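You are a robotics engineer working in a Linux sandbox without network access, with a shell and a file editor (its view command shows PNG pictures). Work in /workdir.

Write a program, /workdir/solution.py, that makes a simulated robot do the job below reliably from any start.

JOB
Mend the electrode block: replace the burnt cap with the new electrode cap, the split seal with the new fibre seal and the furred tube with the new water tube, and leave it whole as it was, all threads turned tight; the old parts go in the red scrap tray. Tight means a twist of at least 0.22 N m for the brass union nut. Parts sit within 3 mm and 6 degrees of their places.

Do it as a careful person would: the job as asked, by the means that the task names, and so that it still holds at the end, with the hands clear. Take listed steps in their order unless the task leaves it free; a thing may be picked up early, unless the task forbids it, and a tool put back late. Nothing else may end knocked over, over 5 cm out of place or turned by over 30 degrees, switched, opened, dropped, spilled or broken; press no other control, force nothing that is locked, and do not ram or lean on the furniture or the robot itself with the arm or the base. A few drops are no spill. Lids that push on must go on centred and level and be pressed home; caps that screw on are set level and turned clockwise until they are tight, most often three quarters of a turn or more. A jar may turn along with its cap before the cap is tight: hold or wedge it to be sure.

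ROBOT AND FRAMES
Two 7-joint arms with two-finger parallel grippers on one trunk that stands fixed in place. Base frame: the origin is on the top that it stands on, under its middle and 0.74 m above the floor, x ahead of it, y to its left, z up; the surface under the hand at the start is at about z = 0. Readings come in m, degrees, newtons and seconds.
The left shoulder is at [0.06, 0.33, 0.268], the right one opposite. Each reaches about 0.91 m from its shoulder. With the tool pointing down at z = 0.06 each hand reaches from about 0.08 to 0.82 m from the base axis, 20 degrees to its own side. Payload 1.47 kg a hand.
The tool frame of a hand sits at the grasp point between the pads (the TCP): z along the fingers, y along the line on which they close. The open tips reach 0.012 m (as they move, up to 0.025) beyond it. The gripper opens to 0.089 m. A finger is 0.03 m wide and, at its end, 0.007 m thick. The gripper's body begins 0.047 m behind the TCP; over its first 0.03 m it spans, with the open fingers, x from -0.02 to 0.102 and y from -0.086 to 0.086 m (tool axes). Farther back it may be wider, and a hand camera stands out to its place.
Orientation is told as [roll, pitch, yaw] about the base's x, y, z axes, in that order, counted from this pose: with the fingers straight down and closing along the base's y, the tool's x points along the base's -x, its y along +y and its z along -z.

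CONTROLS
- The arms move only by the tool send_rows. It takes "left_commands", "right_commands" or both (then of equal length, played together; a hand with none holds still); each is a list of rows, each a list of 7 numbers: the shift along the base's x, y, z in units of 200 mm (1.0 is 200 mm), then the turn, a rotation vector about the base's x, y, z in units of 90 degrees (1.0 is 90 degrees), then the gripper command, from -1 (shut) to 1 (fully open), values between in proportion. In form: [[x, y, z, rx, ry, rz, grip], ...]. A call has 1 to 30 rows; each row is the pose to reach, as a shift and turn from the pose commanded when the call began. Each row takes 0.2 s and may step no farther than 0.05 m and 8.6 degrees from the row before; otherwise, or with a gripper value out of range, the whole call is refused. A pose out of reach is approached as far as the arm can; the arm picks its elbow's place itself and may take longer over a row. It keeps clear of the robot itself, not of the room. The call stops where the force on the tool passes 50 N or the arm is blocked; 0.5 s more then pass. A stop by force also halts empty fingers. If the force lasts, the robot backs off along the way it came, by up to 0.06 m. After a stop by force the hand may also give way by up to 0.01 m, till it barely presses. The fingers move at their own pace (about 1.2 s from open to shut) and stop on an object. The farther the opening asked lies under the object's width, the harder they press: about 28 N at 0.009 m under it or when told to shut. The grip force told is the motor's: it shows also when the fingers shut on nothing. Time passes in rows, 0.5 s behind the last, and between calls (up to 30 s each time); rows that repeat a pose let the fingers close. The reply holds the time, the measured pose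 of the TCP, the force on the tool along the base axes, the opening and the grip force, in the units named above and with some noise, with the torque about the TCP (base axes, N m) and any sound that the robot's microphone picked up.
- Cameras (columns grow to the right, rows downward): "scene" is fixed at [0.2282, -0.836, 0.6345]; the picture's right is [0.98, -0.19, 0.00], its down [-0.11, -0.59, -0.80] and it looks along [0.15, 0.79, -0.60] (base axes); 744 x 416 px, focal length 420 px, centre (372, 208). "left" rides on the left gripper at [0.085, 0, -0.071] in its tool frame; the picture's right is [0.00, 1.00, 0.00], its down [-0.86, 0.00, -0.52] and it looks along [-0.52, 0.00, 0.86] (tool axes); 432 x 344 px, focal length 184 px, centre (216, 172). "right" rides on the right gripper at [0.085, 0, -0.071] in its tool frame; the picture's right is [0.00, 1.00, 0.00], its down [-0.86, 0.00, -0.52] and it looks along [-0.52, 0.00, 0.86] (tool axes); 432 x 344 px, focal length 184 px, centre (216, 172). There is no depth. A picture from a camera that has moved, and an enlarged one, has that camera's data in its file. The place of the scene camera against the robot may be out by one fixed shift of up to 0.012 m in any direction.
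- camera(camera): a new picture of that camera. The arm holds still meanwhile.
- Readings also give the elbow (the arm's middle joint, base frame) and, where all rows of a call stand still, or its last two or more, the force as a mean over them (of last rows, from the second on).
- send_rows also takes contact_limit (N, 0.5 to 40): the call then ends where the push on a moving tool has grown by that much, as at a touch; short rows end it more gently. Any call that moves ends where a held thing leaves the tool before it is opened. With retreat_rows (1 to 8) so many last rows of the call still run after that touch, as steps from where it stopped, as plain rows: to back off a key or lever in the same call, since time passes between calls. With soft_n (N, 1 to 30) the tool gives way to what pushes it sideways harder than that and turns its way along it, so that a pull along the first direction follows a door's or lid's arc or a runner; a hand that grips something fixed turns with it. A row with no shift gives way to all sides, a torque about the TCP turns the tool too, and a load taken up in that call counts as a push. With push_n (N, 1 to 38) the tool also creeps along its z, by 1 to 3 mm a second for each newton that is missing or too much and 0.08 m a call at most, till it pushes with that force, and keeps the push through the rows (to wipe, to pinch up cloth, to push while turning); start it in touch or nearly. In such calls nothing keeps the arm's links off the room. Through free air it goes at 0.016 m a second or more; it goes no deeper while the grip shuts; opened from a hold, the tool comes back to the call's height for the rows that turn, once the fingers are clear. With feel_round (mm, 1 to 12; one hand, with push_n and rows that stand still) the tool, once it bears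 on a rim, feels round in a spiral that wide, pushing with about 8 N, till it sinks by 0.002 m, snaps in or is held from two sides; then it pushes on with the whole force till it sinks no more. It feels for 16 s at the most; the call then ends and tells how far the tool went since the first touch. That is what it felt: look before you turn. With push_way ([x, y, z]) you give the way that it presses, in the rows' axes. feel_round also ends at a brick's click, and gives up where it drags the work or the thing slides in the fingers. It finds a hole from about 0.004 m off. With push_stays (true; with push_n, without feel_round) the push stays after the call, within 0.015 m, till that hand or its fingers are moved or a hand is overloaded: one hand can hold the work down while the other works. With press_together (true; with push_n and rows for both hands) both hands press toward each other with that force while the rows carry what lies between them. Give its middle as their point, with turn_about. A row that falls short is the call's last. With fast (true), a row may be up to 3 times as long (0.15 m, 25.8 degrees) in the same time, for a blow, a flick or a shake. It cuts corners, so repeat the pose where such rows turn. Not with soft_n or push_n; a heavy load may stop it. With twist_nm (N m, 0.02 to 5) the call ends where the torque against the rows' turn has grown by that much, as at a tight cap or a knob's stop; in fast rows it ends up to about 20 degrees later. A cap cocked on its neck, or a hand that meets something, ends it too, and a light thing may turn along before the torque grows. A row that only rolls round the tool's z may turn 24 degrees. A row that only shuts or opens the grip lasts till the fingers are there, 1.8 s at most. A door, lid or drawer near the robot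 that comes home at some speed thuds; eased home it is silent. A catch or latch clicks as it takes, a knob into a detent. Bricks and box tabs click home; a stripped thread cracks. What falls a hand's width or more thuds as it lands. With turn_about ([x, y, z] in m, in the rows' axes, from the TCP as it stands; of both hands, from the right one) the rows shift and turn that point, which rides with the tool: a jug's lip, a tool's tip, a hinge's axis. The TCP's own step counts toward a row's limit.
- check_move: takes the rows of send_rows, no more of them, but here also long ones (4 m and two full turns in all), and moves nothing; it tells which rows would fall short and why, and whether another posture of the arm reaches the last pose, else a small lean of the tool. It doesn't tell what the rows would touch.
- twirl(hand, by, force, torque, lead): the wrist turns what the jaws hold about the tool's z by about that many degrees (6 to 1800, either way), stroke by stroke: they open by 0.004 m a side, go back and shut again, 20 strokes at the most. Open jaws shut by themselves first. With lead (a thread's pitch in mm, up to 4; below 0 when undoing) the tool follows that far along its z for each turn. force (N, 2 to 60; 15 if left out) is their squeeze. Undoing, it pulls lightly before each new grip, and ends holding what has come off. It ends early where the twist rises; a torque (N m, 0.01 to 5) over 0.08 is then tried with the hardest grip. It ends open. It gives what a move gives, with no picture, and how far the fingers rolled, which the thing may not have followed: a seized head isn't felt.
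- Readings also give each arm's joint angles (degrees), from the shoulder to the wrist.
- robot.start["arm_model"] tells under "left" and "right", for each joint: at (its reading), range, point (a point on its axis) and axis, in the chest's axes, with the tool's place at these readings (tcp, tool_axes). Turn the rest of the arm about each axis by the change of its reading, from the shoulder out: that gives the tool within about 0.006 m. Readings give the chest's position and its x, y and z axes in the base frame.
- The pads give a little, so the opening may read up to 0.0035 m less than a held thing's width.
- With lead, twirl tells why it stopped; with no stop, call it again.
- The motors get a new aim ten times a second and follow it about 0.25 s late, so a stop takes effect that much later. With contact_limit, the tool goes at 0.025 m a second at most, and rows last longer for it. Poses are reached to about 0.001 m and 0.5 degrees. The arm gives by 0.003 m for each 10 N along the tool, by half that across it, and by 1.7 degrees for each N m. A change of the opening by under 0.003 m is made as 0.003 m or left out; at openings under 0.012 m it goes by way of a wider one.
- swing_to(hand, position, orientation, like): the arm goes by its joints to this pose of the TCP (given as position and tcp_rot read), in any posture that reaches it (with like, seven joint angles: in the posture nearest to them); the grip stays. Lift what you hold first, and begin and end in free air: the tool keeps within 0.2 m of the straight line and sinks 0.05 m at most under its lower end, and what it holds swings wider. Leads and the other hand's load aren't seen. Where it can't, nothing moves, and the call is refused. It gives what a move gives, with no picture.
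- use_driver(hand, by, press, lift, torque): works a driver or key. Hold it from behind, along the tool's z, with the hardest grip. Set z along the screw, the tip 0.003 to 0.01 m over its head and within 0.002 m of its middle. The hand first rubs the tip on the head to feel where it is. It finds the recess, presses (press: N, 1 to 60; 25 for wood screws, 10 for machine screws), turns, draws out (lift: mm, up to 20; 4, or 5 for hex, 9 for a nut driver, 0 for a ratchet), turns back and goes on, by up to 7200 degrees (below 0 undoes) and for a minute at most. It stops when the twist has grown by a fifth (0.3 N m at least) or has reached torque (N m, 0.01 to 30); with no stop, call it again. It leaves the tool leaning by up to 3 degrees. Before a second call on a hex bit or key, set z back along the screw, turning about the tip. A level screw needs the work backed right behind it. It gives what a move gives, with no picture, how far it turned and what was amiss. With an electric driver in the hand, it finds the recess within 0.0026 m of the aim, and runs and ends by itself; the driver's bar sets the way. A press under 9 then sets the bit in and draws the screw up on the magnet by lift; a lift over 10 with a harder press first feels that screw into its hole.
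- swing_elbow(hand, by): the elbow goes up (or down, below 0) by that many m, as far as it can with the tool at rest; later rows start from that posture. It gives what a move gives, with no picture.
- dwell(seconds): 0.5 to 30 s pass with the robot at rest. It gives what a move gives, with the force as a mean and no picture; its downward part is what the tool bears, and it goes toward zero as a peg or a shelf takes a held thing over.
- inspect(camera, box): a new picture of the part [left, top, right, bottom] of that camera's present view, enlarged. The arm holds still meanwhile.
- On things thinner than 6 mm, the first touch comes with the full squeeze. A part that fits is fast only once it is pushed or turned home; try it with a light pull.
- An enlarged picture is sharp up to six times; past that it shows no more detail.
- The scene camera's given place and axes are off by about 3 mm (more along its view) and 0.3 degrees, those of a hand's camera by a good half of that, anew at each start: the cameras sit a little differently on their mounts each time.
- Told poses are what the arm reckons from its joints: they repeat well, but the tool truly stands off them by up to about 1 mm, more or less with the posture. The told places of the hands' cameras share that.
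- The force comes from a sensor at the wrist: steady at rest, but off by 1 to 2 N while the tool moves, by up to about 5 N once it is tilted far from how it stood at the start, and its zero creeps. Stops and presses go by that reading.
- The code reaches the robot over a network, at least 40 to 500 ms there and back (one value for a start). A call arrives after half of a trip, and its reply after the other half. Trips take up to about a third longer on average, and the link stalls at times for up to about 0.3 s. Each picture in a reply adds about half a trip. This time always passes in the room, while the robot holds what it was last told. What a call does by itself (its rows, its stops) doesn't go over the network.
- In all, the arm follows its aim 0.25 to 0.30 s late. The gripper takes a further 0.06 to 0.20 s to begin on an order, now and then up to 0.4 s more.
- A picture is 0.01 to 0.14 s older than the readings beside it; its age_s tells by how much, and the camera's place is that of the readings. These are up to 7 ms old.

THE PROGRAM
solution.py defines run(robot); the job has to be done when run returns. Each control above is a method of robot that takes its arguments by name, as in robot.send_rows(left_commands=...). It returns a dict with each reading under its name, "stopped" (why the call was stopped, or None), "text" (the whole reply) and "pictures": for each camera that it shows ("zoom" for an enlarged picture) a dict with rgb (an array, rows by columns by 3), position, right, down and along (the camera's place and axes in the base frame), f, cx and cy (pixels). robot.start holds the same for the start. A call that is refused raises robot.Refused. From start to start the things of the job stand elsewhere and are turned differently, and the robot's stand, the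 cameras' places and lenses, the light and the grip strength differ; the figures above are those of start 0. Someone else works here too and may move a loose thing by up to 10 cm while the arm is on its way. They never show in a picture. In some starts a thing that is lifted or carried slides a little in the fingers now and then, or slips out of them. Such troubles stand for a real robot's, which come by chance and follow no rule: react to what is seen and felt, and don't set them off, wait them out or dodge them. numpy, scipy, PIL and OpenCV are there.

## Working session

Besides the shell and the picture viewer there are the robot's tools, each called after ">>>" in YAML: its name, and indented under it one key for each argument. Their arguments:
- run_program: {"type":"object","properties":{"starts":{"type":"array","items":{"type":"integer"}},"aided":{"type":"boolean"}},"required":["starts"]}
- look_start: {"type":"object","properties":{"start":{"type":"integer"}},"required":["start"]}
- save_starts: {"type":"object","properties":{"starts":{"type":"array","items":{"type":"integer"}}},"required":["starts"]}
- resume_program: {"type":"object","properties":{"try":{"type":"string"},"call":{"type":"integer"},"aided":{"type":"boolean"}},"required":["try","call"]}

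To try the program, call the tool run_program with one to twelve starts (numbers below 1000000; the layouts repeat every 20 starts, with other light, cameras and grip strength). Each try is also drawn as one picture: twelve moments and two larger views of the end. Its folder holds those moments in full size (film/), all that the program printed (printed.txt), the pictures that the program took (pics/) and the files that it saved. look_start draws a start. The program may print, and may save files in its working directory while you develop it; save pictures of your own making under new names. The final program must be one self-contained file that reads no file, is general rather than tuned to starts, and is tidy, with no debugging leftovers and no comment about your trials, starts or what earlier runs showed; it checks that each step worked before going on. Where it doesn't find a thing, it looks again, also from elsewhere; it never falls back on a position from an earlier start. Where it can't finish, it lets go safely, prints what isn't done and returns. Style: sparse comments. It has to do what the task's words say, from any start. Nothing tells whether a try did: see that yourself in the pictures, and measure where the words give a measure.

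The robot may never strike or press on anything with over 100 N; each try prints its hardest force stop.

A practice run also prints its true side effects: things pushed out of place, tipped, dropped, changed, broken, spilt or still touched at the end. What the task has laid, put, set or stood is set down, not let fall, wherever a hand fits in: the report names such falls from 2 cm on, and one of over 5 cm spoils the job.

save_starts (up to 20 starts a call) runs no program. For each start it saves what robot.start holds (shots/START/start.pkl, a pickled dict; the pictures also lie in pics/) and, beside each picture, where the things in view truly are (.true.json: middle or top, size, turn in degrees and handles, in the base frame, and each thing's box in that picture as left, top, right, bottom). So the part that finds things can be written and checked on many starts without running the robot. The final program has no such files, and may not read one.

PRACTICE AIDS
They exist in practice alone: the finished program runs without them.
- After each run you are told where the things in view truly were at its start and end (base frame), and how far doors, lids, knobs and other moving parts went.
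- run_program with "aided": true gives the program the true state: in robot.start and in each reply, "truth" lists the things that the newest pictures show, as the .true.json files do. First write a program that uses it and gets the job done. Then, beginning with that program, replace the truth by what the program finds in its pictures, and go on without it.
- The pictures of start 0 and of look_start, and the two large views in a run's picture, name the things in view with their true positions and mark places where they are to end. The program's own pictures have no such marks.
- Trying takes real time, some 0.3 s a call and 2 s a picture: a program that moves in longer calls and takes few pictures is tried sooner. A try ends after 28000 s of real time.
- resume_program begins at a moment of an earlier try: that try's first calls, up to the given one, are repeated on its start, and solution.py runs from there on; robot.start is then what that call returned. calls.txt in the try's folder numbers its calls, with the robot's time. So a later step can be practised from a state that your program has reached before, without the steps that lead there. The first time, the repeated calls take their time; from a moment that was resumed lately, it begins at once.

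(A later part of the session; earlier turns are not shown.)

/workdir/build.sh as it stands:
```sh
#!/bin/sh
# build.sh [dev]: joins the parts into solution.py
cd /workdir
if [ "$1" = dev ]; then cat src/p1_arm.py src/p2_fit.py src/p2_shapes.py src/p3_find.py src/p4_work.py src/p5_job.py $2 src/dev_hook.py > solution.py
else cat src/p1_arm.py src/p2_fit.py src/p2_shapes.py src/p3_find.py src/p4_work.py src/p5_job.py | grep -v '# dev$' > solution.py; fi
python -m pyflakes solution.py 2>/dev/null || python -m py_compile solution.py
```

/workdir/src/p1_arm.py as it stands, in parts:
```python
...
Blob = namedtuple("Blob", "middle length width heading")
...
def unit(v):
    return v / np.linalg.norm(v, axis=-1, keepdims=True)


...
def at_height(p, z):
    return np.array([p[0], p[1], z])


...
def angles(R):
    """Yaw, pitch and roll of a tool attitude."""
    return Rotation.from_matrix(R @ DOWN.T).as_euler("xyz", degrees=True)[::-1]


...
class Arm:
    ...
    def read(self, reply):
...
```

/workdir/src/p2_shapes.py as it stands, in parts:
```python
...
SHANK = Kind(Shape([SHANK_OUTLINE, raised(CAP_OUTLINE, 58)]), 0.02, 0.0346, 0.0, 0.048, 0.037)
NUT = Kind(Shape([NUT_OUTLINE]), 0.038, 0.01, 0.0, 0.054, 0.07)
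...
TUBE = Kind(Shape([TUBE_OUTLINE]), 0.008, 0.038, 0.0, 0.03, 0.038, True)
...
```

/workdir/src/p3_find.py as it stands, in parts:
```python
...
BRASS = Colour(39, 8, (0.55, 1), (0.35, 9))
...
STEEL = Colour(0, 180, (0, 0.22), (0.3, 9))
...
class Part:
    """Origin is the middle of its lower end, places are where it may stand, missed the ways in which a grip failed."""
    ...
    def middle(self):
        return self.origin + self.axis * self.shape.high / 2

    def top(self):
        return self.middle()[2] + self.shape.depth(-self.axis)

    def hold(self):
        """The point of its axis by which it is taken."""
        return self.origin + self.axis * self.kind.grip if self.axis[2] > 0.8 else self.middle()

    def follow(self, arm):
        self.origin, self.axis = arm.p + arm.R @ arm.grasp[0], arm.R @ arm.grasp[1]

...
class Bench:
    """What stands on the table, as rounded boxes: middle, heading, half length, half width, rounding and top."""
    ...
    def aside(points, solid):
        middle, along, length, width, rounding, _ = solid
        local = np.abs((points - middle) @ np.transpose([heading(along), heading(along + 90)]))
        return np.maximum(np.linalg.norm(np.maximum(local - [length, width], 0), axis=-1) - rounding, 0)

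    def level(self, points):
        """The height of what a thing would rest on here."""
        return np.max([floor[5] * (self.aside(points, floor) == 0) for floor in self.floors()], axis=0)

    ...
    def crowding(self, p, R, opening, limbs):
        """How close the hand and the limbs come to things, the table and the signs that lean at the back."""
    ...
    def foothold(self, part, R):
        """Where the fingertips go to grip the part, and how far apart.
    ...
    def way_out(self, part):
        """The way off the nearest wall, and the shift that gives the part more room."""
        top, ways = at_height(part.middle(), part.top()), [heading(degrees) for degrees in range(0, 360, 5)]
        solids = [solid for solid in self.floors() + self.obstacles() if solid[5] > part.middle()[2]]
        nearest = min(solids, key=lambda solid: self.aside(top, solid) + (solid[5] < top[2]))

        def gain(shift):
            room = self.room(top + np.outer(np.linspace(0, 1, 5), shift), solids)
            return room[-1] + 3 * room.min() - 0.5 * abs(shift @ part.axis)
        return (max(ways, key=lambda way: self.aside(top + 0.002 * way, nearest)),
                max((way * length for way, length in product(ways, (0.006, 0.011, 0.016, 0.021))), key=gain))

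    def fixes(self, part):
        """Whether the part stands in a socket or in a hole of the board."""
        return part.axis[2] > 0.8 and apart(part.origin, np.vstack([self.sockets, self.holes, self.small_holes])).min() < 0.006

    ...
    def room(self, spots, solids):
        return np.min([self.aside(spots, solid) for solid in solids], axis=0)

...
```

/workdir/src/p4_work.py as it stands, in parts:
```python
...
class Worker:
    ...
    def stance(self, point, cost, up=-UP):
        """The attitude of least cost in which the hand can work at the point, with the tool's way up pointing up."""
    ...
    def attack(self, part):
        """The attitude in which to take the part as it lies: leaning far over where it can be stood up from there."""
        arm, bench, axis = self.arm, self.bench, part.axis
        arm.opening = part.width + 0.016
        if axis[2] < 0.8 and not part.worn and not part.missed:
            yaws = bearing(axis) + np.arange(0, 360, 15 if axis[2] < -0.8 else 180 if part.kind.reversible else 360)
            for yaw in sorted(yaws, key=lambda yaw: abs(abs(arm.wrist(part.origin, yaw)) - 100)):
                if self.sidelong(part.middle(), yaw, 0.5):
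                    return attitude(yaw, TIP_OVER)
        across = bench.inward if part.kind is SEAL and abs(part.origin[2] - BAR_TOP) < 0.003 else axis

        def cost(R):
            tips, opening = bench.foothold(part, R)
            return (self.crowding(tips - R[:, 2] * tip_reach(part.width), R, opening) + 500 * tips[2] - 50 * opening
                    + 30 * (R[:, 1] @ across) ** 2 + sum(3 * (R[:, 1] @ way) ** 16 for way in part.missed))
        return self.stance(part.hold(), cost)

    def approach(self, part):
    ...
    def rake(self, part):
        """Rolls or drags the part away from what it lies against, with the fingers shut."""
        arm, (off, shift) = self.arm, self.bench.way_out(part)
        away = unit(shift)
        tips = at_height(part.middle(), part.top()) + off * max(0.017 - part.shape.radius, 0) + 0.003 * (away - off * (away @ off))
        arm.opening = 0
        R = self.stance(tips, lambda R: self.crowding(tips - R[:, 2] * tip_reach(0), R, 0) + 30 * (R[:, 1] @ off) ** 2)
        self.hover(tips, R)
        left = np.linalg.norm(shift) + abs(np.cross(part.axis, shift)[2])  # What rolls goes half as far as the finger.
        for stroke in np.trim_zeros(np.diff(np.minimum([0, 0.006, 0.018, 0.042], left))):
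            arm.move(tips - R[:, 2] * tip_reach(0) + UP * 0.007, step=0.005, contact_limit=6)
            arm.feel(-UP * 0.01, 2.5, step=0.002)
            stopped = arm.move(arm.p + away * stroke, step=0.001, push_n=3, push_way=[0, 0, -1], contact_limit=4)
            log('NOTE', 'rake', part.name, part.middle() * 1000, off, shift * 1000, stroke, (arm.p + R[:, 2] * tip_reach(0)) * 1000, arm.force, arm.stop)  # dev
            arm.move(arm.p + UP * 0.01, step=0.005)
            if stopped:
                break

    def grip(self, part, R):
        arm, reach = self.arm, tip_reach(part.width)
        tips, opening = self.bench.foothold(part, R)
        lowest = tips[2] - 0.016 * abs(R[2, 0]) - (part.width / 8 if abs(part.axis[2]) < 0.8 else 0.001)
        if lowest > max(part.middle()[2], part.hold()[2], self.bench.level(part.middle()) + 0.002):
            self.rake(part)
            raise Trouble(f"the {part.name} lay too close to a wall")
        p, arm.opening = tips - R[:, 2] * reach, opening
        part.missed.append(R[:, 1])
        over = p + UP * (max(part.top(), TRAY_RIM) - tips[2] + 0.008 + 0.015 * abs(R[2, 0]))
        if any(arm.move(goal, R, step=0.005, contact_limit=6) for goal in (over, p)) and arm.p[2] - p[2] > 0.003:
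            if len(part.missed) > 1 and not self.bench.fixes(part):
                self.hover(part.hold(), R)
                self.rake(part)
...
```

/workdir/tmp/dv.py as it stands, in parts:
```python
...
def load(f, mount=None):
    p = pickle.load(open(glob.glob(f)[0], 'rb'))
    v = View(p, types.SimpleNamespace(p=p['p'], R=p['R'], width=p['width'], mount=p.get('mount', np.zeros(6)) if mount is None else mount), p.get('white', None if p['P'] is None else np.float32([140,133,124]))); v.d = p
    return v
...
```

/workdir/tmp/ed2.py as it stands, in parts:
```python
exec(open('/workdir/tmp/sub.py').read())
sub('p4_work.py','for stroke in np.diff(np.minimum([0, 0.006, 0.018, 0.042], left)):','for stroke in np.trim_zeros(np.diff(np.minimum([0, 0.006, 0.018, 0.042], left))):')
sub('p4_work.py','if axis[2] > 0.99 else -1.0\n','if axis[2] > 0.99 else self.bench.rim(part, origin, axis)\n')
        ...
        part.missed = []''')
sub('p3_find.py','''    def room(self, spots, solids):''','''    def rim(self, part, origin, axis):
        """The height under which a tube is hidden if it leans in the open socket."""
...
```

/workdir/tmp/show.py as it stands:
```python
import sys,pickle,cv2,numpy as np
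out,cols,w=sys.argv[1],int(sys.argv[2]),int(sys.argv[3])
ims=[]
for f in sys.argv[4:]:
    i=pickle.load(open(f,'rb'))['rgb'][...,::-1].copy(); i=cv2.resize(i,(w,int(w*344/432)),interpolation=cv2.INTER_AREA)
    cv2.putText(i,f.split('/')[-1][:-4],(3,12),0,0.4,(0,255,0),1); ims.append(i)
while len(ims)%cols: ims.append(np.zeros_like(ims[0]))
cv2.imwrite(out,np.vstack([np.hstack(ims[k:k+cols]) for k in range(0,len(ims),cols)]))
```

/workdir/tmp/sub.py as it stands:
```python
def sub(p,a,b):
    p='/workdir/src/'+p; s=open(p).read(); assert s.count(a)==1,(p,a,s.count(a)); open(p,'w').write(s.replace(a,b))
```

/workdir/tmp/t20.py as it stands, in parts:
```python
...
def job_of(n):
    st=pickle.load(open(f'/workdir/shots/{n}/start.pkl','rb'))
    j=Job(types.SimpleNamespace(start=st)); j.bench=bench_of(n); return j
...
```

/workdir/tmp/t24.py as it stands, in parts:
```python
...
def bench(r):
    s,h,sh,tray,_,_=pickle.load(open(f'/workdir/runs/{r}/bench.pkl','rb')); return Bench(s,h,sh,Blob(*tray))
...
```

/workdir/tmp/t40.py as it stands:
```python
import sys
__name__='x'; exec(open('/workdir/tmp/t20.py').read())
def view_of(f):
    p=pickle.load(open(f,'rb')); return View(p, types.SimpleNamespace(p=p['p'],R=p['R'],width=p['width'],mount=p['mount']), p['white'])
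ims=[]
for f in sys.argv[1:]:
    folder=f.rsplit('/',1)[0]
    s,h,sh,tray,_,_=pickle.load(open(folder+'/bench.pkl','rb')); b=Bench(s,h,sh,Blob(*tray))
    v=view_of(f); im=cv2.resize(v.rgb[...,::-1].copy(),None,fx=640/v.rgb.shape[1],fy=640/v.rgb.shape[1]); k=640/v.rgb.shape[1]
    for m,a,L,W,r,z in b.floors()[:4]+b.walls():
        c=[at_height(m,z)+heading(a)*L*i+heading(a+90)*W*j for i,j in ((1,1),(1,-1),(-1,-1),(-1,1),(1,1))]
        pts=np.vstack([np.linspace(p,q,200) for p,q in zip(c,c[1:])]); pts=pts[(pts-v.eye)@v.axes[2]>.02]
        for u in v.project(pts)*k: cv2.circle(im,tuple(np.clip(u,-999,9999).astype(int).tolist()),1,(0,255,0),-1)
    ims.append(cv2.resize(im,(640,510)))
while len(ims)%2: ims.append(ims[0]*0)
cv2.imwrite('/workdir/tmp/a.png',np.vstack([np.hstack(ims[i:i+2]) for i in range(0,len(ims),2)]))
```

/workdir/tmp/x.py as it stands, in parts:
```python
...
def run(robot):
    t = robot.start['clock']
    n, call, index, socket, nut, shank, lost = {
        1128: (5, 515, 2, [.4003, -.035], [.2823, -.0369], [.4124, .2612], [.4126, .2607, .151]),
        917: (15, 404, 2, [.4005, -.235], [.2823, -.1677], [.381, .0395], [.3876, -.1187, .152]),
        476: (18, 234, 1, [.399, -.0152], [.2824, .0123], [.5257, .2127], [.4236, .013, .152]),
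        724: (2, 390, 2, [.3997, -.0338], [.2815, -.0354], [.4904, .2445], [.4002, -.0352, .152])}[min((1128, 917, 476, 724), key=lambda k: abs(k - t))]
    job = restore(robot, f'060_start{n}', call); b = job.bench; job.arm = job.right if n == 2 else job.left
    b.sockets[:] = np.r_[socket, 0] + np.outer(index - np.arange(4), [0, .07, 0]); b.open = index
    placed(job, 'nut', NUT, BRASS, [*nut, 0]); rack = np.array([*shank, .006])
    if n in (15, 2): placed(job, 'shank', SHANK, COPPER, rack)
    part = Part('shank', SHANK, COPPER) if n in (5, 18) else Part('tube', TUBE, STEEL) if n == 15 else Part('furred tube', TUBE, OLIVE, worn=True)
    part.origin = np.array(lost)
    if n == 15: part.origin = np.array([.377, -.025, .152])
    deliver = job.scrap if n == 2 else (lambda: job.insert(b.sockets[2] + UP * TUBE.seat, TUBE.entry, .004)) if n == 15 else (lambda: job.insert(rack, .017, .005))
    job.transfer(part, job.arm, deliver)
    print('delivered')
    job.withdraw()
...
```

View /workdir/tmp/a.png

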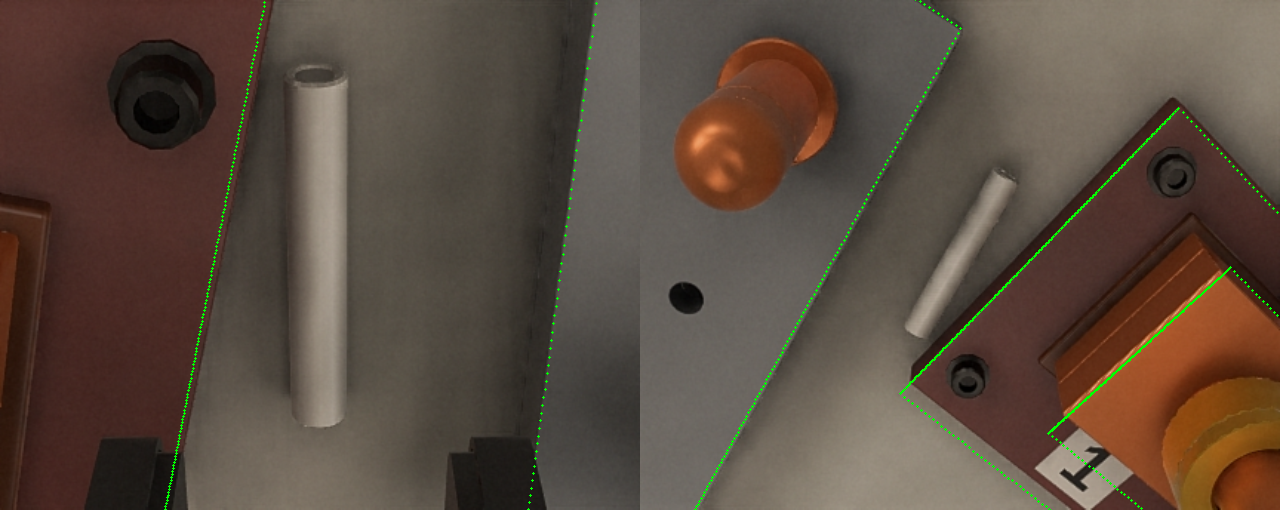

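```bash
cd /workdir && cat > tmp/ed3.py <<'E'
exec(open('/workdir/tmp/sub.py').read())
sub('p3_find.py','''        """The way off the nearest wall, and the shift that gives the part more room."""''','''        """The way off the nearest wall, the distance from it, and the shift that gives the part more room."""''')
sub('p3_find.py','''        return (max(ways, key=lambda way: self.aside(top + 0.002 * way, nearest)),
''','''        return (max(ways, key=lambda way: self.aside(top + 0.002 * way, nearest)), self.aside(top, nearest),
''')
sub('p4_work.py','''        arm, (off, shift) = self.arm, self.bench.way_out(part)
        away = unit(shift)
        tips = at_height(part.middle(), part.top()) + off * max(0.017 - part.shape.radius, 0) + 0.003 * (away - off * (away @ off))
''','''        arm, (off, distance, shift) = self.arm, self.bench.way_out(part)
        away, clear = unit(shift), max(0.017 - max(distance - 0.002, part.shape.radius), 0)
        tips = at_height(part.middle(), part.top()) + off * clear + 0.003 * (away - off * (away @ off))
''')
sub('p4_work.py','''        return self.stance(part.hold(), cost)
''','''        R = self.stance(part.hold(), cost)
        if (part.worn or axis[2] < 0.8) and not bench.fixes(part):
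            leaning = [self.stance(part.hold(), cost, unit(np.array([x, 0, -1]))) for x in (-0.45, 0.45)]
            R = min([R] + leaning, key=lambda other: cost(other) + 0.5 * (other is not R))
        return R
''')
E
python tmp/ed3.py && cat > tmp/t41.py <<'E'
__name__='x'; exec(open('/workdir/tmp/t20.py').read())
def setup(n,index,socket,nut,shank,parked):
    j=job_of(n); s,h,sh,tray,_,_=pickle.load(open(f'/workdir/runs/060_start{n}/bench.pkl','rb')); b=j.bench=Bench(s,h,sh,Blob(*tray))
    b.sockets[:] = np.r_[socket, 0] + np.outer(index - np.arange(4), [0, .07, 0]); b.open = index; j.arm=j.left
    p=Part('nut',NUT,BRASS); p.origin=np.r_[nut,0]; b.loose.add(p)
    if parked: p=Part('sh',SHANK,BRASS); p.origin=np.r_[shank,.006]; b.loose.add(p)
    return j
def case(j,kind,middle,axis):
    p=Part('x',kind,STEEL); p.axis=unit(np.array(axis)); p.origin=np.array(middle)/1000-p.axis*p.shape.high/2
    t=time.time(); R=j.attack(p); tips,o=j.bench.foothold(p,R)
    print(middle,'R',angles(R).round(),'tips',(tips*1000).round(1),'open',round(o*1000,1),'crowd',round(j.crowding(tips-R[:,2]*.025,R,o),2),'low',round(1000*(tips[2]-.016*abs(R[2,0])),1),'way',[np.round(v*1000) for v in j.bench.way_out(p)],round(time.time()-t,1))
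j=setup(15,2,[.4005,-.235],[.2823,-.1677],[.381,.0395],True)
for y in (-25,-22,-19,-16,-13): case(j,TUBE,[377,y,4],[.97,.22,0])
j=setup(5,2,[.4003,-.035],[.2823,-.0369],[.4124,.2612],False)
case(j,SHANK,[373,180,11],[-.99,-.14,-.08]); case(j,SHANK,[371,200,11],[-.97,-.24,-.09])
j=setup(18,1,[.399,-.0152],[.2824,.0123],[.5257,.2127],False)
case(j,SHANK,[290,-36,12],[.99,-.05,-.09]); case(j,SHANK,[287,-19,11],[.98,-.17,-.08])
E
python tmp/t41.py
```

```text
[377, -25, 4] R [12. 24.  0.] tips [393.6 -21.3   8. ] open 14.5 crowd 3.16 low 1.5 way [array([   0., 1000.,    0.]), np.float64(12.0), array([-3., 11.,  0.])] 2.5
[377, -22, 4] R [12.  0.  0.] tips [391.6 -18.7   0.4] open 14.4 crowd 7.67 low 0.4 way [array([   0., 1000.,    0.]), np.float64(15.0), array([-1.,  6.,  0.])] 2.5
[377, -19, 4] R [12.  0.  0.] tips [377.  -19.    0.4] open 14.3 crowd 7.4 low 0.4 way [array([   0., 1000.,    0.]), np.float64(18.0), array([-2.,  6.,  0.])] 2.5
[377, -16, 4] R [17.  0.  0.] tips [377.  -16.    0.4] open 16.5 crowd 7.97 low 0.4 way [array([   0., 1000.,    0.]), np.float64(21.0), array([6., 2., 0.])] 2.5
[377, -13, 4] R [13.  0.  0.] tips [377.  -13.    0.4] open 14.0 crowd 8.22 low 0.4 way [array([ 174., -985.,    0.]), np.float64(21.0), array([ 6., -1.,  0.])] 2.5
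[373, 180, 11] R [-176.    0.    0.] tips [373.  180.   12.4] open 36.0 crowd 4.41 low 12.4 way [array([   0., 1000.,    0.]), np.float64(43.0), array([-3., 16.,  0.])] 1.8
[371, 200, 11] R [-168.    0.    0.] tips [371. 200.   4.] open 26.8 crowd 2.02 low 4.0 way [array([   0., 1000.,    0.]), np.float64(63.0), array([ 2., -6.,  0.])] 1.7
[290, -36, 12] R [ 7. 24. -0.] tips [307.  -36.5  32. ] open 36.0 crowd 2.77 low 25.5 way [array([259., 966.,   0.]), np.float64(17.0), array([1., 6., 0.])] 1.7
[287, -19, 11] R [-12.  24.   0.] tips [303.8 -22.   15.8] open 27.1 crowd 3.7 low 9.3 way [array([259., 966.,   0.]), np.float64(32.0), array([ -2., -11.,   0.])] 1.8
```

```bash
cd /workdir && cat > tmp/ed4.py <<'E'
exec(open('/workdir/tmp/sub.py').read())
sub('p3_find.py','''    def follow(self, arm):''','''    def bite(self, tips, R):
        """The height down to which the pads cover it."""
        return tips[2] - min(0.016, self.shape.high / 2) * abs(R[2, 0])

    def follow(self, arm):''')
sub('p4_work.py','''+ 500 * tips[2] - 50 * opening''','''+ 500 * part.bite(tips, R) - 50 * opening''')
sub('p4_work.py','''        lowest = tips[2] - 0.016 * abs(R[2, 0]) - (part.width / 8 if abs(part.axis[2]) < 0.8 else 0.001)
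        if lowest > max(part.middle()[2], part.hold()[2], self.bench.level(part.middle()) + 0.002):
''','''        lowest = part.bite(tips, R) - (part.width / 8 if abs(part.axis[2]) < 0.8 else 0.001)
        if lowest > max(part.middle()[2], part.hold()[2], self.bench.level(part.middle()) + 0.002):
''')
E
python tmp/ed4.py; python tmp/t41.py | cut -c1-100
```

```text
[377, -25, 4] R [12. 24.  0.] tips [393.6 -21.3   8. ] open 14.5 crowd 3.16 low 1.5 way [array([   0
[377, -22, 4] R [ 7. 24.  0.] tips [385.9 -20.2   7. ] open 17.0 crowd 4.57 low 0.4 way [array([   0
[377, -19, 4] R [-163.   24.    0.] tips [381.9 -18.1   8. ] open 16.3 crowd 3.98 low 1.5 way [array
[377, -16, 4] R [ 17. -24.  -0.] tips [375.  -16.6   8. ] open 16.5 crowd 3.8 low 1.5 way [array([  
[377, -13, 4] R [ 18. -24.  -0.] tips [375.  -13.6   8. ] open 24.0 crowd 5.34 low 1.5 way [array([ 
[373, 180, 11] R [-166.  -24.    0.] tips [375.  180.5  16.8] open 29.3 crowd 2.04 low 10.2 way [arr
[371, 200, 11] R [-168.  -24.    0.] tips [373.  200.4   7. ] open 26.8 crowd 2.0 low 0.4 way [array
[290, -36, 12] R [ 7. 24. -0.] tips [307.  -36.5  32. ] open 36.0 crowd 2.77 low 25.5 way [array([25
[287, -19, 11] R [-12.  24.   0.] tips [303.8 -22.   15.8] open 27.1 crowd 3.7 low 9.3 way [array([2
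```

```bash
cd /workdir && sed -i "s/^    job.transfer(part, job.arm, deliver)/    with suppress(Trouble): job.transfer(part, job.arm, deliver); print('delivered')/; /^    print('delivered')/d" tmp/e11.py && sed -i 's/, arm.force, arm.stop)  # dev/, arm.force, stopped)  # dev/' src/p4_work.py && cat tmp/rs.py tmp/e11.py > tmp/x.py && ./build.sh dev tmp/x.py
```

```text
(no output)
```

>>> resume_program:
  try: "060_start15"
  call: 404
  aided: true

```text
start 15: the program ran to its end; ended at 1075 s after 62 calls; force stops 0; side effects: none; picture: runs/064_start15/film.png
truly, at the start (base frame, m): electrode shank middle [0.4, -0.095, 0.081], turned -90.0 degrees; fibre seal middle [0.179, 0.122, 0.028], turned -79.0 degrees; electrode shank middle [0.4, -0.165, 0.081], turned -90.0 degrees; water tube middle [0.311, 0.087, 0.032], turned -79.0 degrees; electrode shank middle [0.4, -0.235, 0.081], turned -90.0 degrees; electrode shank middle [0.4, -0.305, 0.081], turned -90.0 degrees; brass union nut middle [0.4, -0.095, 0.065], turned -90.0 degrees; electrode cap middle [0.229, -0.222, 0.011], turned -137.0 degrees; brass union nut middle [0.4, -0.165, 0.065], turned -90.0 degrees; electrode cap middle [0.4, -0.165, 0.117], turned -90.0 degrees; brass union nut middle [0.4, -0.235, 0.065], turned -90.0 degrees; electrode cap middle [0.4, -0.235, 0.117], turned -90.0 degrees; brass union nut middle [0.4, -0.305, 0.065], turned -90.0 degrees; electrode cap middle [0.4, -0.305, 0.117], turned -90.0 degrees; burnt cap middle [0.4, -0.095, 0.117], turned -90.0 degrees; scrap tray top [0.36, -0.539, 0.004], turned -113.0 degrees
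truly, at the end (base frame, m): electrode shank middle [0.4, -0.095, 0.081], turned -90.0 degrees; electrode shank middle [0.4, -0.166, 0.081], turned -98.0 degrees; water tube middle [0.4, -0.235, 0.056], turned -96.0 degrees; fibre seal middle [0.4, -0.235, 0.064], turned -90.0 degrees; electrode shank middle [0.381, 0.039, 0.04], turned -109.0 degrees; electrode shank middle [0.4, -0.305, 0.081], turned -90.0 degrees; brass union nut middle [0.4, -0.095, 0.065], turned -90.0 degrees; electrode cap middle [0.4, -0.095, 0.117], turned -24.0 degrees; brass union nut middle [0.4, -0.165, 0.065], turned 145.0 degrees; electrode cap middle [0.4, -0.166, 0.117], turned -98.0 degrees; brass union nut middle [0.282, -0.168, 0.011], turned 112.0 degrees; electrode cap middle [0.381, 0.039, 0.075], turned -109.0 degrees; brass union nut middle [0.4, -0.305, 0.065], turned -90.0 degrees; electrode cap middle [0.4, -0.305, 0.117], turned -90.0 degrees; burnt cap middle [0.358, -0.577, 0.015], turned 141.0 degrees; split seal middle [0.38, -0.526, 0.006], turned 148.0 degrees
[937s c7 p2] NOTE take tube [377. -25.   4.] [ 0.97  0.22 -0.01] [12. 24.  0.] [array([393.8, -21.2,   8. ]), np.float64(14.6)]
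Trying again: the tube was not between the fingers.
[971s c22 p5] NOTE take tube [377. -25.   3.] [-0.97 -0.22  0.02] [12. 24. -0.] [array([393.5, -21.3,   8. ]), np.float64(14.7)]
[1013s c38 p8] NOTE take tube [379. 313.   3.] [ 0.3   0.95 -0.02] [72. 45.  0.] [array([379.9, 316.7,  11.7]), np.float64(24.0)]
[1038s c47 p9] NOTE take tube [355. 409.  26.] [0. 0. 1.] [75.  0.  0.] [array([354.8, 409.1,  38. ]), np.float64(24.0)]
delivered
```

>>> resume_program:
  try: "060_start5"
  call: 515
  aided: true

```text
start 5: the program ran to its end; ended at 2186 s after 397 calls; force stops 0; side effects: none; picture: runs/065_start5/film.png
truly, at the start (base frame, m): electrode shank middle [0.4, 0.105, 0.081], turned -90.0 degrees; fibre seal middle [0.221, 0.365, 0.028], turned -85.0 degrees; electrode shank middle [0.4, 0.035, 0.081], turned -90.0 degrees; water tube middle [0.348, 0.316, 0.032], turned -85.0 degrees; electrode shank middle [0.4, -0.035, 0.081], turned -90.0 degrees; electrode shank middle [0.4, -0.105, 0.081], turned -90.0 degrees; brass union nut middle [0.4, 0.105, 0.065], turned -90.0 degrees; electrode cap middle [0.226, 0.052, 0.011], turned -164.0 degrees; brass union nut middle [0.4, 0.035, 0.065], turned -90.0 degrees; electrode cap middle [0.4, 0.035, 0.117], turned -90.0 degrees; brass union nut middle [0.4, -0.035, 0.065], turned -90.0 degrees; electrode cap middle [0.4, -0.035, 0.117], turned -90.0 degrees; brass union nut middle [0.4, -0.105, 0.065], turned -90.0 degrees; electrode cap middle [0.4, -0.105, 0.117], turned -90.0 degrees; burnt cap middle [0.4, 0.105, 0.117], turned -90.0 degrees; scrap tray top [0.288, -0.273, 0.004], turned -108.0 degrees
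truly, at the end (base frame, m): electrode shank middle [0.4, 0.105, 0.081], turned -90.0 degrees; electrode shank middle [0.4, 0.035, 0.081], turned 49.0 degrees; water tube middle [0.347, 0.322, 0.032], turned -84.0 degrees; fibre seal middle [0.4, -0.035, 0.064], turned -90.0 degrees; electrode shank middle [0.282, 0.155, 0.034], turned 37.0 degrees; electrode shank middle [0.4, -0.105, 0.081], turned -90.0 degrees; brass union nut middle [0.4, 0.105, 0.065], turned -90.0 degrees; electrode cap middle [0.4, 0.105, 0.118], turned -139.0 degrees; brass union nut middle [0.4, 0.035, 0.065], turned 12.0 degrees; electrode cap middle [0.4, 0.035, 0.117], turned 49.0 degrees; brass union nut middle [0.281, -0.037, 0.011], turned 108.0 degrees; electrode cap middle [0.282, 0.155, 0.069], turned 37.0 degrees; brass union nut middle [0.4, -0.105, 0.065], turned -90.0 degrees; electrode cap middle [0.4, -0.105, 0.117], turned -90.0 degrees; furred tube middle [0.4, -0.035, 0.056], turned -90.0 degrees
a wall.
[1519s c158 p62] NOTE take shank [358. 204.  10.] [-0.95 -0.3  -0.08] [22.  0.  0.] [array([343.8, 199.7,   6.4]), np.float64(28.5)]
Trying again: the fingers met something at the shank.
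[1546s c167 p65] NOTE take shank [358. 205.  10.] [-0.95 -0.3  -0.08] [17.  0.  0.] [array([351.8, 202.5,   6.4]), np.float64(26.0)]
[1569s c175 p65] NOTE rake shank [358.46 204.58  10.08] [-0.17  0.98  0.  ] [  3.76 -10.34   0.  ] 0.006 [358.9 204.2  22.2] [-0.7 -1.   0.3] True
Trying again: the fingers met something at the shank.
[1588s c182 p68] NOTE take shank [357. 205.  10.] [-0.95 -0.3  -0.08] [-178.    0.    0.] [array([342.9, 200. ,   6.4]), np.float64(33.9)]
[1607s c189 p68] NOTE rake shank [357.21 204.56  10.18] [-0.17  0.98  0.  ] [  3.76 -10.34   0.  ] 0.006 [358.5 204.1  22.1] [-0.2 -0.5  0.2] True
Trying again: the fingers met something at the shank.
[1624s c196 p71] NOTE take shank [358. 204.  10.] [-0.95 -0.3  -0.07] [22.  0.  0.] [array([343.9, 199.8,   6.4]), np.float64(28.5)]
[1647s c204 p71] NOTE rake shank [358.25 204.32  10.39] [-0.17  0.98  0.  ] [  3.76 -10.34   0.  ] 0.006 [359.5 203.6  22.3] [ 0.  -0.5  0.1] True
Trying again: the fingers met something at the shank.
[1670s c212 p74] NOTE take shank [358. 204.  10.] [-0.95 -0.3  -0.08] [-133.   24.    0.] [array([349.9, 200.8,  11.8]), np.float64(36.0)]
[1686s c219 p74] NOTE rake shank [357.94 204.41  10.34] [-0.17  0.98  0.  ] [  3.76 -10.34   0.  ] 0.006 [359.6 203.5  22. ] [-0.2 -0.5  0.3] True
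Trying again: the fingers met something at the shank.
[1707s c226 p77] NOTE take shank [360. 202.  11.] [-0.93 -0.37 -0.06] [-133.   24.    0.] [array([352.1, 197.8,   7. ]), np.float64(36.0)]
[1747s c242 p80] NOTE take shank [281. 154.  10.] [-0.4  -0.91 -0.09] [-114.   45.    0.] [array([279.2, 150.9,  11.7]), np.float64(36.0)]
[1761s c249 p80] SLIP shank [296.68 191.3  134.48] 0.0 21.4
Trying again: the shank slipped.
[1787s c260 p84] NOTE take shank [286. 128.   9.] [-0.43 -0.9  -0.09] [-115.   45.    0.] [array([284.6, 124.7,  11.7]), np.float64(36.0)]
[1820s c273 p85] NOTE take shank [195. 131.  40.] [0. 0. 1.] [5. 0. 0.] [array([195.1, 130.7,  34.3]), np.float64(36.0)]
Trying again: the shank did not go in.
[1946s c316 p91] NOTE take shank [282. 157.  38.] [0. 0. 1.] [22.  0.  0.] [array([282.4, 156.6,  33.1]), np.float64(36.0)]
Trying again: the shank did not go in.
[2071s c359 p97] NOTE take shank [282. 156.  38.] [0. 0. 1.] [22.  0.  0.] [array([281.9, 155.6,  32.9]), np.float64(36.0)]
```

>>> resume_program:
  try: "060_start2"
  call: 390
  aided: true

```text
start 2: the program ran to its end; ended at 778 s after 26 calls; force stops 0; side effects: none; picture: runs/066_start2/film.png
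truly, at the start (base frame, m): electrode shank middle [0.4, 0.105, 0.081], turned -90.0 degrees; fibre seal middle [0.3, 0.35, 0.028], turned -86.0 degrees; electrode shank middle [0.4, 0.035, 0.081], turned -90.0 degrees; water tube middle [0.426, 0.299, 0.032], turned -86.0 degrees; electrode shank middle [0.4, -0.035, 0.081], turned -90.0 degrees; electrode shank middle [0.4, -0.105, 0.081], turned -90.0 degrees; brass union nut middle [0.4, 0.105, 0.065], turned -90.0 degrees; electrode cap middle [0.197, 0.367, 0.011], turned 102.0 degrees; brass union nut middle [0.4, 0.035, 0.065], turned -90.0 degrees; electrode cap middle [0.4, 0.035, 0.117], turned -90.0 degrees; brass union nut middle [0.4, -0.035, 0.065], turned -90.0 degrees; electrode cap middle [0.4, -0.035, 0.117], turned -90.0 degrees; brass union nut middle [0.4, -0.105, 0.065], turned -90.0 degrees; electrode cap middle [0.4, -0.105, 0.117], turned -90.0 degrees; burnt cap middle [0.4, 0.105, 0.117], turned -90.0 degrees; scrap tray top [0.307, -0.291, 0.004], turned -110.0 degrees
truly, at the end (base frame, m): electrode shank middle [0.4, 0.105, 0.081], turned -90.0 degrees; fibre seal middle [0.4, 0.035, 0.064], turned -151.0 degrees; electrode shank middle [0.4, 0.034, 0.081], turned -98.0 degrees; water tube middle [0.426, 0.299, 0.032], turned -86.0 degrees; fibre seal middle [0.381, -0.034, 0.061], turned -101.0 degrees; electrode shank middle [0.491, 0.244, 0.04], turned -80.0 degrees; electrode shank middle [0.4, -0.105, 0.081], turned -90.0 degrees; brass union nut middle [0.4, 0.105, 0.065], turned -90.0 degrees; electrode cap middle [0.4, 0.105, 0.117], turned -137.0 degrees; brass union nut middle [0.4, 0.035, 0.065], turned -48.0 degrees; electrode cap middle [0.4, 0.034, 0.117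], turned -98.0 degrees; brass union nut middle [0.282, -0.036, 0.011], turned 109.0 degrees; electrode cap middle [0.491, 0.244, 0.075], turned -80.0 degrees; brass union nut middle [0.4, -0.105, 0.065], turned -90.0 degrees; electrode cap middle [0.4, -0.105, 0.117], turned -90.0 degrees; burnt cap middle [0.333, -0.263, 0.015], turned -143.0 degrees
[741s c7 p2] NOTE take furred tube [409. -30.  67.] [0.63 0.35 0.7 ] [16. 24.  0.] [array([417.4, -26.1,  60.3]), np.float64(24.0)]
[760s c15 p3] NOTE lowered furred tube True [ 0.33  0.42 20.98]
delivered
```

```bash
cd /workdir && grep -vE " hyp " runs/066_start2/log.txt | cut -c1-150; grep -E "NOTE" runs/065_start5/log.txt | cut -c1-150 | head -20; ls runs/066_start2/*.pkl; python tmp/show.py tmp/a.png 4 400 runs/066_start2/0*.pkl
```

```text
[727s c4 p1] recognise furred tube [400.2 -35.2  66. ] (array([392.84, -39.24,  48.6 ]), array([0.63, 0.35, 0.7 ]), np.float64(0.8453189040170171))
[741s c7 p2] locate [393.1  -39.3   48.61] off [ 0.25 -0.06  0.01] q 0.75
[741s c7 p2]    colour furred tube 0.87
[741s c7 p2] NOTE take furred tube [409. -30.  67.] [0.63 0.35 0.7 ] [16. 24.  0.] [array([417.4, -26.1,  60.3]), np.float64(24.0)]
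[747s c10 p2] grip furred tube 0.0072 27.9 [0.63 0.35 0.7 ] [15.65 24.23  0.  ]
[760s c15 p3] NOTE lowered furred tube True [ 0.33  0.42 20.98]
[760s c15 p3] lower furred tube True [ 0.33  0.42 20.98]
[760s c16 p4] red 1.0 [ 333.84 -263.84    4.  ]
[772s c21 p5] lower furred tube True [ 0.29 -0.12 -0.94]
[772s c22 p6] red 1.0 [ 317.12 -310.96    4.  ]
[1484s c146 p59] NOTE take shank [357. 207.  12.] [-0.94 -0.31 -0.1 ] [18.  0.  0.] [array([357.1, 207. ,  18.4]), np.float64(36.0)]
[1502s c151 p59] NOTE rake shank [357.09 207.01  12.47] [-0.17  0.98  0.  ] [  5.44 -20.28   0.  ] 0.006 [358.5 204.5  22.3] [-0.3 -0.4 -0.2] True
[1519s c158 p62] NOTE take shank [358. 204.  10.] [-0.95 -0.3  -0.08] [22.  0.  0.] [array([343.8, 199.7,   6.4]), np.float64(28.5)]
[1546s c167 p65] NOTE take shank [358. 205.  10.] [-0.95 -0.3  -0.08] [17.  0.  0.] [array([351.8, 202.5,   6.4]), np.float64(26.0)]
[1569s c175 p65] NOTE rake shank [358.46 204.58  10.08] [-0.17  0.98  0.  ] [  3.76 -10.34   0.  ] 0.006 [358.9 204.2  22.2] [-0.7 -1.   0.3] True
[1588s c182 p68] NOTE take shank [357. 205.  10.] [-0.95 -0.3  -0.08] [-178.    0.    0.] [array([342.9, 200. ,   6.4]), np.float64(33.9)]
[1607s c189 p68] NOTE rake shank [357.21 204.56  10.18] [-0.17  0.98  0.  ] [  3.76 -10.34   0.  ] 0.006 [358.5 204.1  22.1] [-0.2 -0.5  0.2] True
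[1624s c196 p71] NOTE take shank [358. 204.  10.] [-0.95 -0.3  -0.07] [22.  0.  0.] [array([343.9, 199.8,   6.4]), np.float64(28.5)]
[1647s c204 p71] NOTE rake shank [358.25 204.32  10.39] [-0.17  0.98  0.  ] [  3.76 -10.34   0.  ] 0.006 [359.5 203.6  22.3] [ 0.  -0.5  0.1] True
[1670s c212 p74] NOTE take shank [358. 204.  10.] [-0.95 -0.3  -0.08] [-133.   24.    0.] [array([349.9, 200.8,  11.8]), np.float64(36.0)]
[1686s c219 p74] NOTE rake shank [357.94 204.41  10.34] [-0.17  0.98  0.  ] [  3.76 -10.34   0.  ] 0.006 [359.6 203.5  22. ] [-0.2 -0.5  0.3] True
[1707s c226 p77] NOTE take shank [360. 202.  11.] [-0.93 -0.37 -0.06] [-133.   24.    0.] [array([352.1, 197.8,   7. ]), np.float64(36.0)]
[1747s c242 p80] NOTE take shank [281. 154.  10.] [-0.4  -0.91 -0.09] [-114.   45.    0.] [array([279.2, 150.9,  11.7]), np.float64(36.0)]
[1787s c260 p84] NOTE take shank [286. 128.   9.] [-0.43 -0.9  -0.09] [-115.   45.    0.] [array([284.6, 124.7,  11.7]), np.float64(36.0)]
[1820s c273 p85] NOTE take shank [195. 131.  40.] [0. 0. 1.] [5. 0. 0.] [array([195.1, 130.7,  34.3]), np.float64(36.0)]
[1946s c316 p91] NOTE take shank [282. 157.  38.] [0. 0. 1.] [22.  0.  0.] [array([282.4, 156.6,  33.1]), np.float64(36.0)]
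[2071s c359 p97] NOTE take shank [282. 156.  38.] [0. 0. 1.] [22.  0.  0.] [array([281.9, 155.6,  32.9]), np.float64(36.0)]
runs/066_start2/000_both_sides.pkl
runs/066_start2/001_both_sides.pkl
runs/066_start2/002_confirm.pkl
runs/066_start2/003_scrap.pkl
runs/066_start2/004_scrap.pkl
runs/066_start2/005_scrap.pkl
runs/066_start2/006_scrap.pkl
```

View /workdir/tmp/a.png

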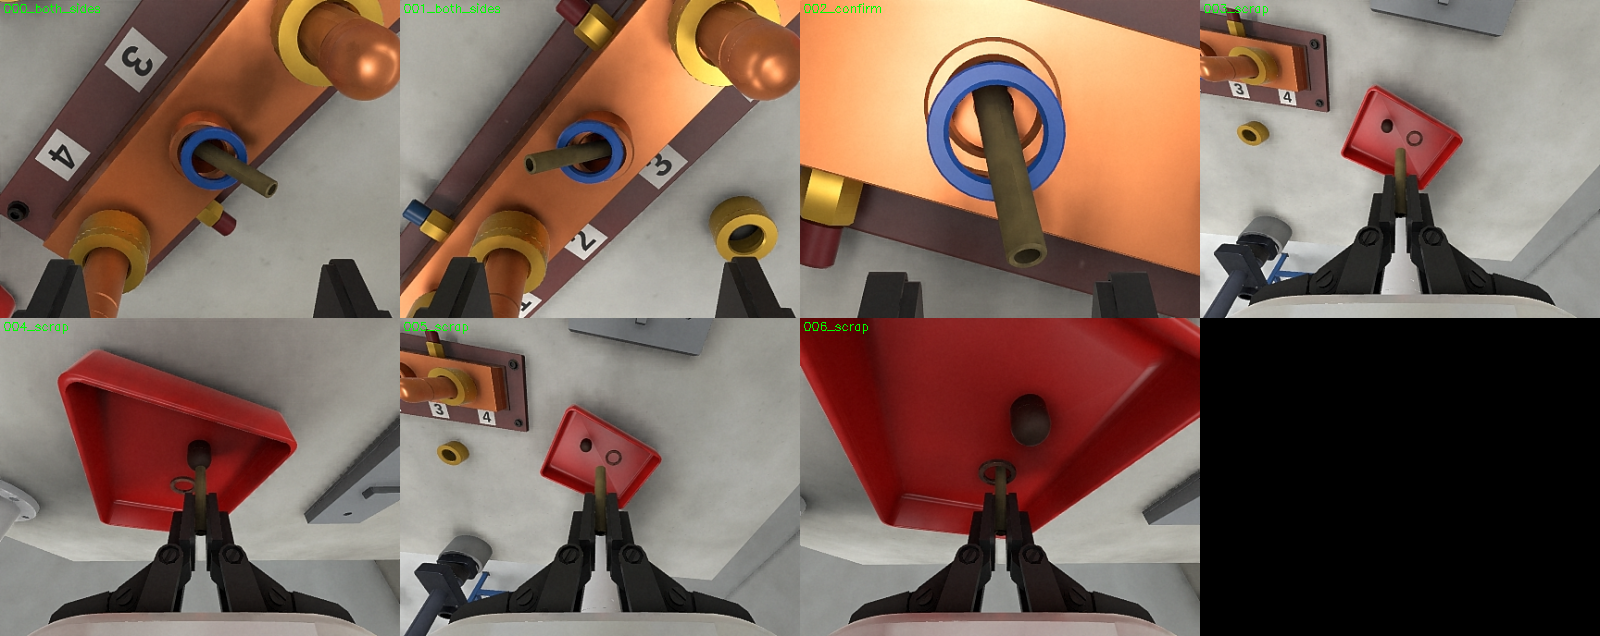

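```bash
cd /workdir && grep -E "recognise|locate|colour" runs/065_start5/log.txt | cut -c1-150 | head -34; cp runs/060_start5/bench.pkl runs/065_start5/; python tmp/t40.py runs/065_start5/059_*.pkl runs/065_start5/061_*.pkl runs/065_start5/062_*.pkl runs/065_start5/071_*.pkl
```

```text
[1134s c5 p1] recognise shank [412.6 260.7  32. ] None
[1165s c16 p5] recognise shank [367.03 206.69  14.  ] None
[1184s c24 p8] recognise shank [409.7 -38.7  76. ] None
[1205s c32 p11] recognise shank [387.75 -21.45  60.  ] None
[1215s c36 p13] recognise shank [412.64 -63.9   60.  ] None
[1260s c54 p18] recognise shank [415.71 -11.2   60.  ] None
[1282s c62 p21] recognise shank [631.68 102.31  14.  ] None
[1333s c90 p32] recognise shank [467.6 260.7  14. ] None
[1344s c94 p34] recognise shank [385.1  308.33  32.  ] None
[1354s c98 p36] recognise shank [357.6 260.7  32. ] None
[1364s c102 p38] recognise shank [440.1  308.33  32.  ] None
[1374s c106 p40] recognise shank [440.1  213.07  14.  ] None
[1384s c110 p42] recognise shank [455.3 140.   14. ] None
[1394s c114 p44] recognise shank [455.3  84.   14. ] None
[1404s c118 p46] recognise shank [455.3  28.   14. ] None
[1414s c122 p48] recognise shank [455.3 -28.   14. ] None
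[1424s c126 p50] recognise shank [455.3 -84.   14. ] None
[1434s c130 p52] recognise shank [ 455.3 -140.    14. ] None
[1447s c134 p54] recognise shank [412.6 260.7  32. ] None
[1473s c144 p58] recognise shank [358.45 203.82  14.  ] (array([397.21, 218.93,  16.77]), array([-0.95, -0.31, -0.1 ]), np.float64(0.8263360861300502)
[1484s c146 p59] locate [394.85 219.59  16.45] off [-2.35  0.66 -0.32] q 0.59
[1484s c146 p59]    colour shank 0.99
[1509s c156 p61] recognise shank [357.09 207.01  14.  ] (array([396.32, 216.51,  12.93]), array([-0.95, -0.3 , -0.08]), np.float64(0.8092995691135138)
[1519s c158 p62] locate [396.18 216.01  13.13] off [-0.14 -0.5   0.21] q 0.55
[1519s c158 p62]    colour shank 0.98
[1530s c164 p64] recognise shank [358.12 204.13  14.  ] (array([396.15, 216.63,  12.95]), array([-0.95, -0.3 , -0.08]), np.float64(0.7995473918524124)
[1546s c167 p65] locate [396.54 216.43  13.16] off [ 0.39 -0.2   0.21] q 0.53
[1546s c167 p65]    colour shank 1.0
[1576s c180 p67] recognise shank [358.46 204.58  14.  ] (array([396.45, 216.61,  13.21]), array([-0.95, -0.3 , -0.08]), np.float64(0.8227841363228846)
[1588s c182 p68] locate [395.25 216.56  13.29] off [-1.21 -0.05  0.08] q 0.56
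[1588s c182 p68]    colour shank 1.0
[1614s c194 p70] recognise shank [357.21 204.56  14.  ] (array([396.44, 216.68,  13.19]), array([-0.95, -0.3 , -0.07]), np.float64(0.8028795008984313)
[1624s c196 p71] locate [396.32 216.23  13.29] off [-0.12 -0.45  0.11] q 0.55
[1624s c196 p71]    colour shank 0.99
```

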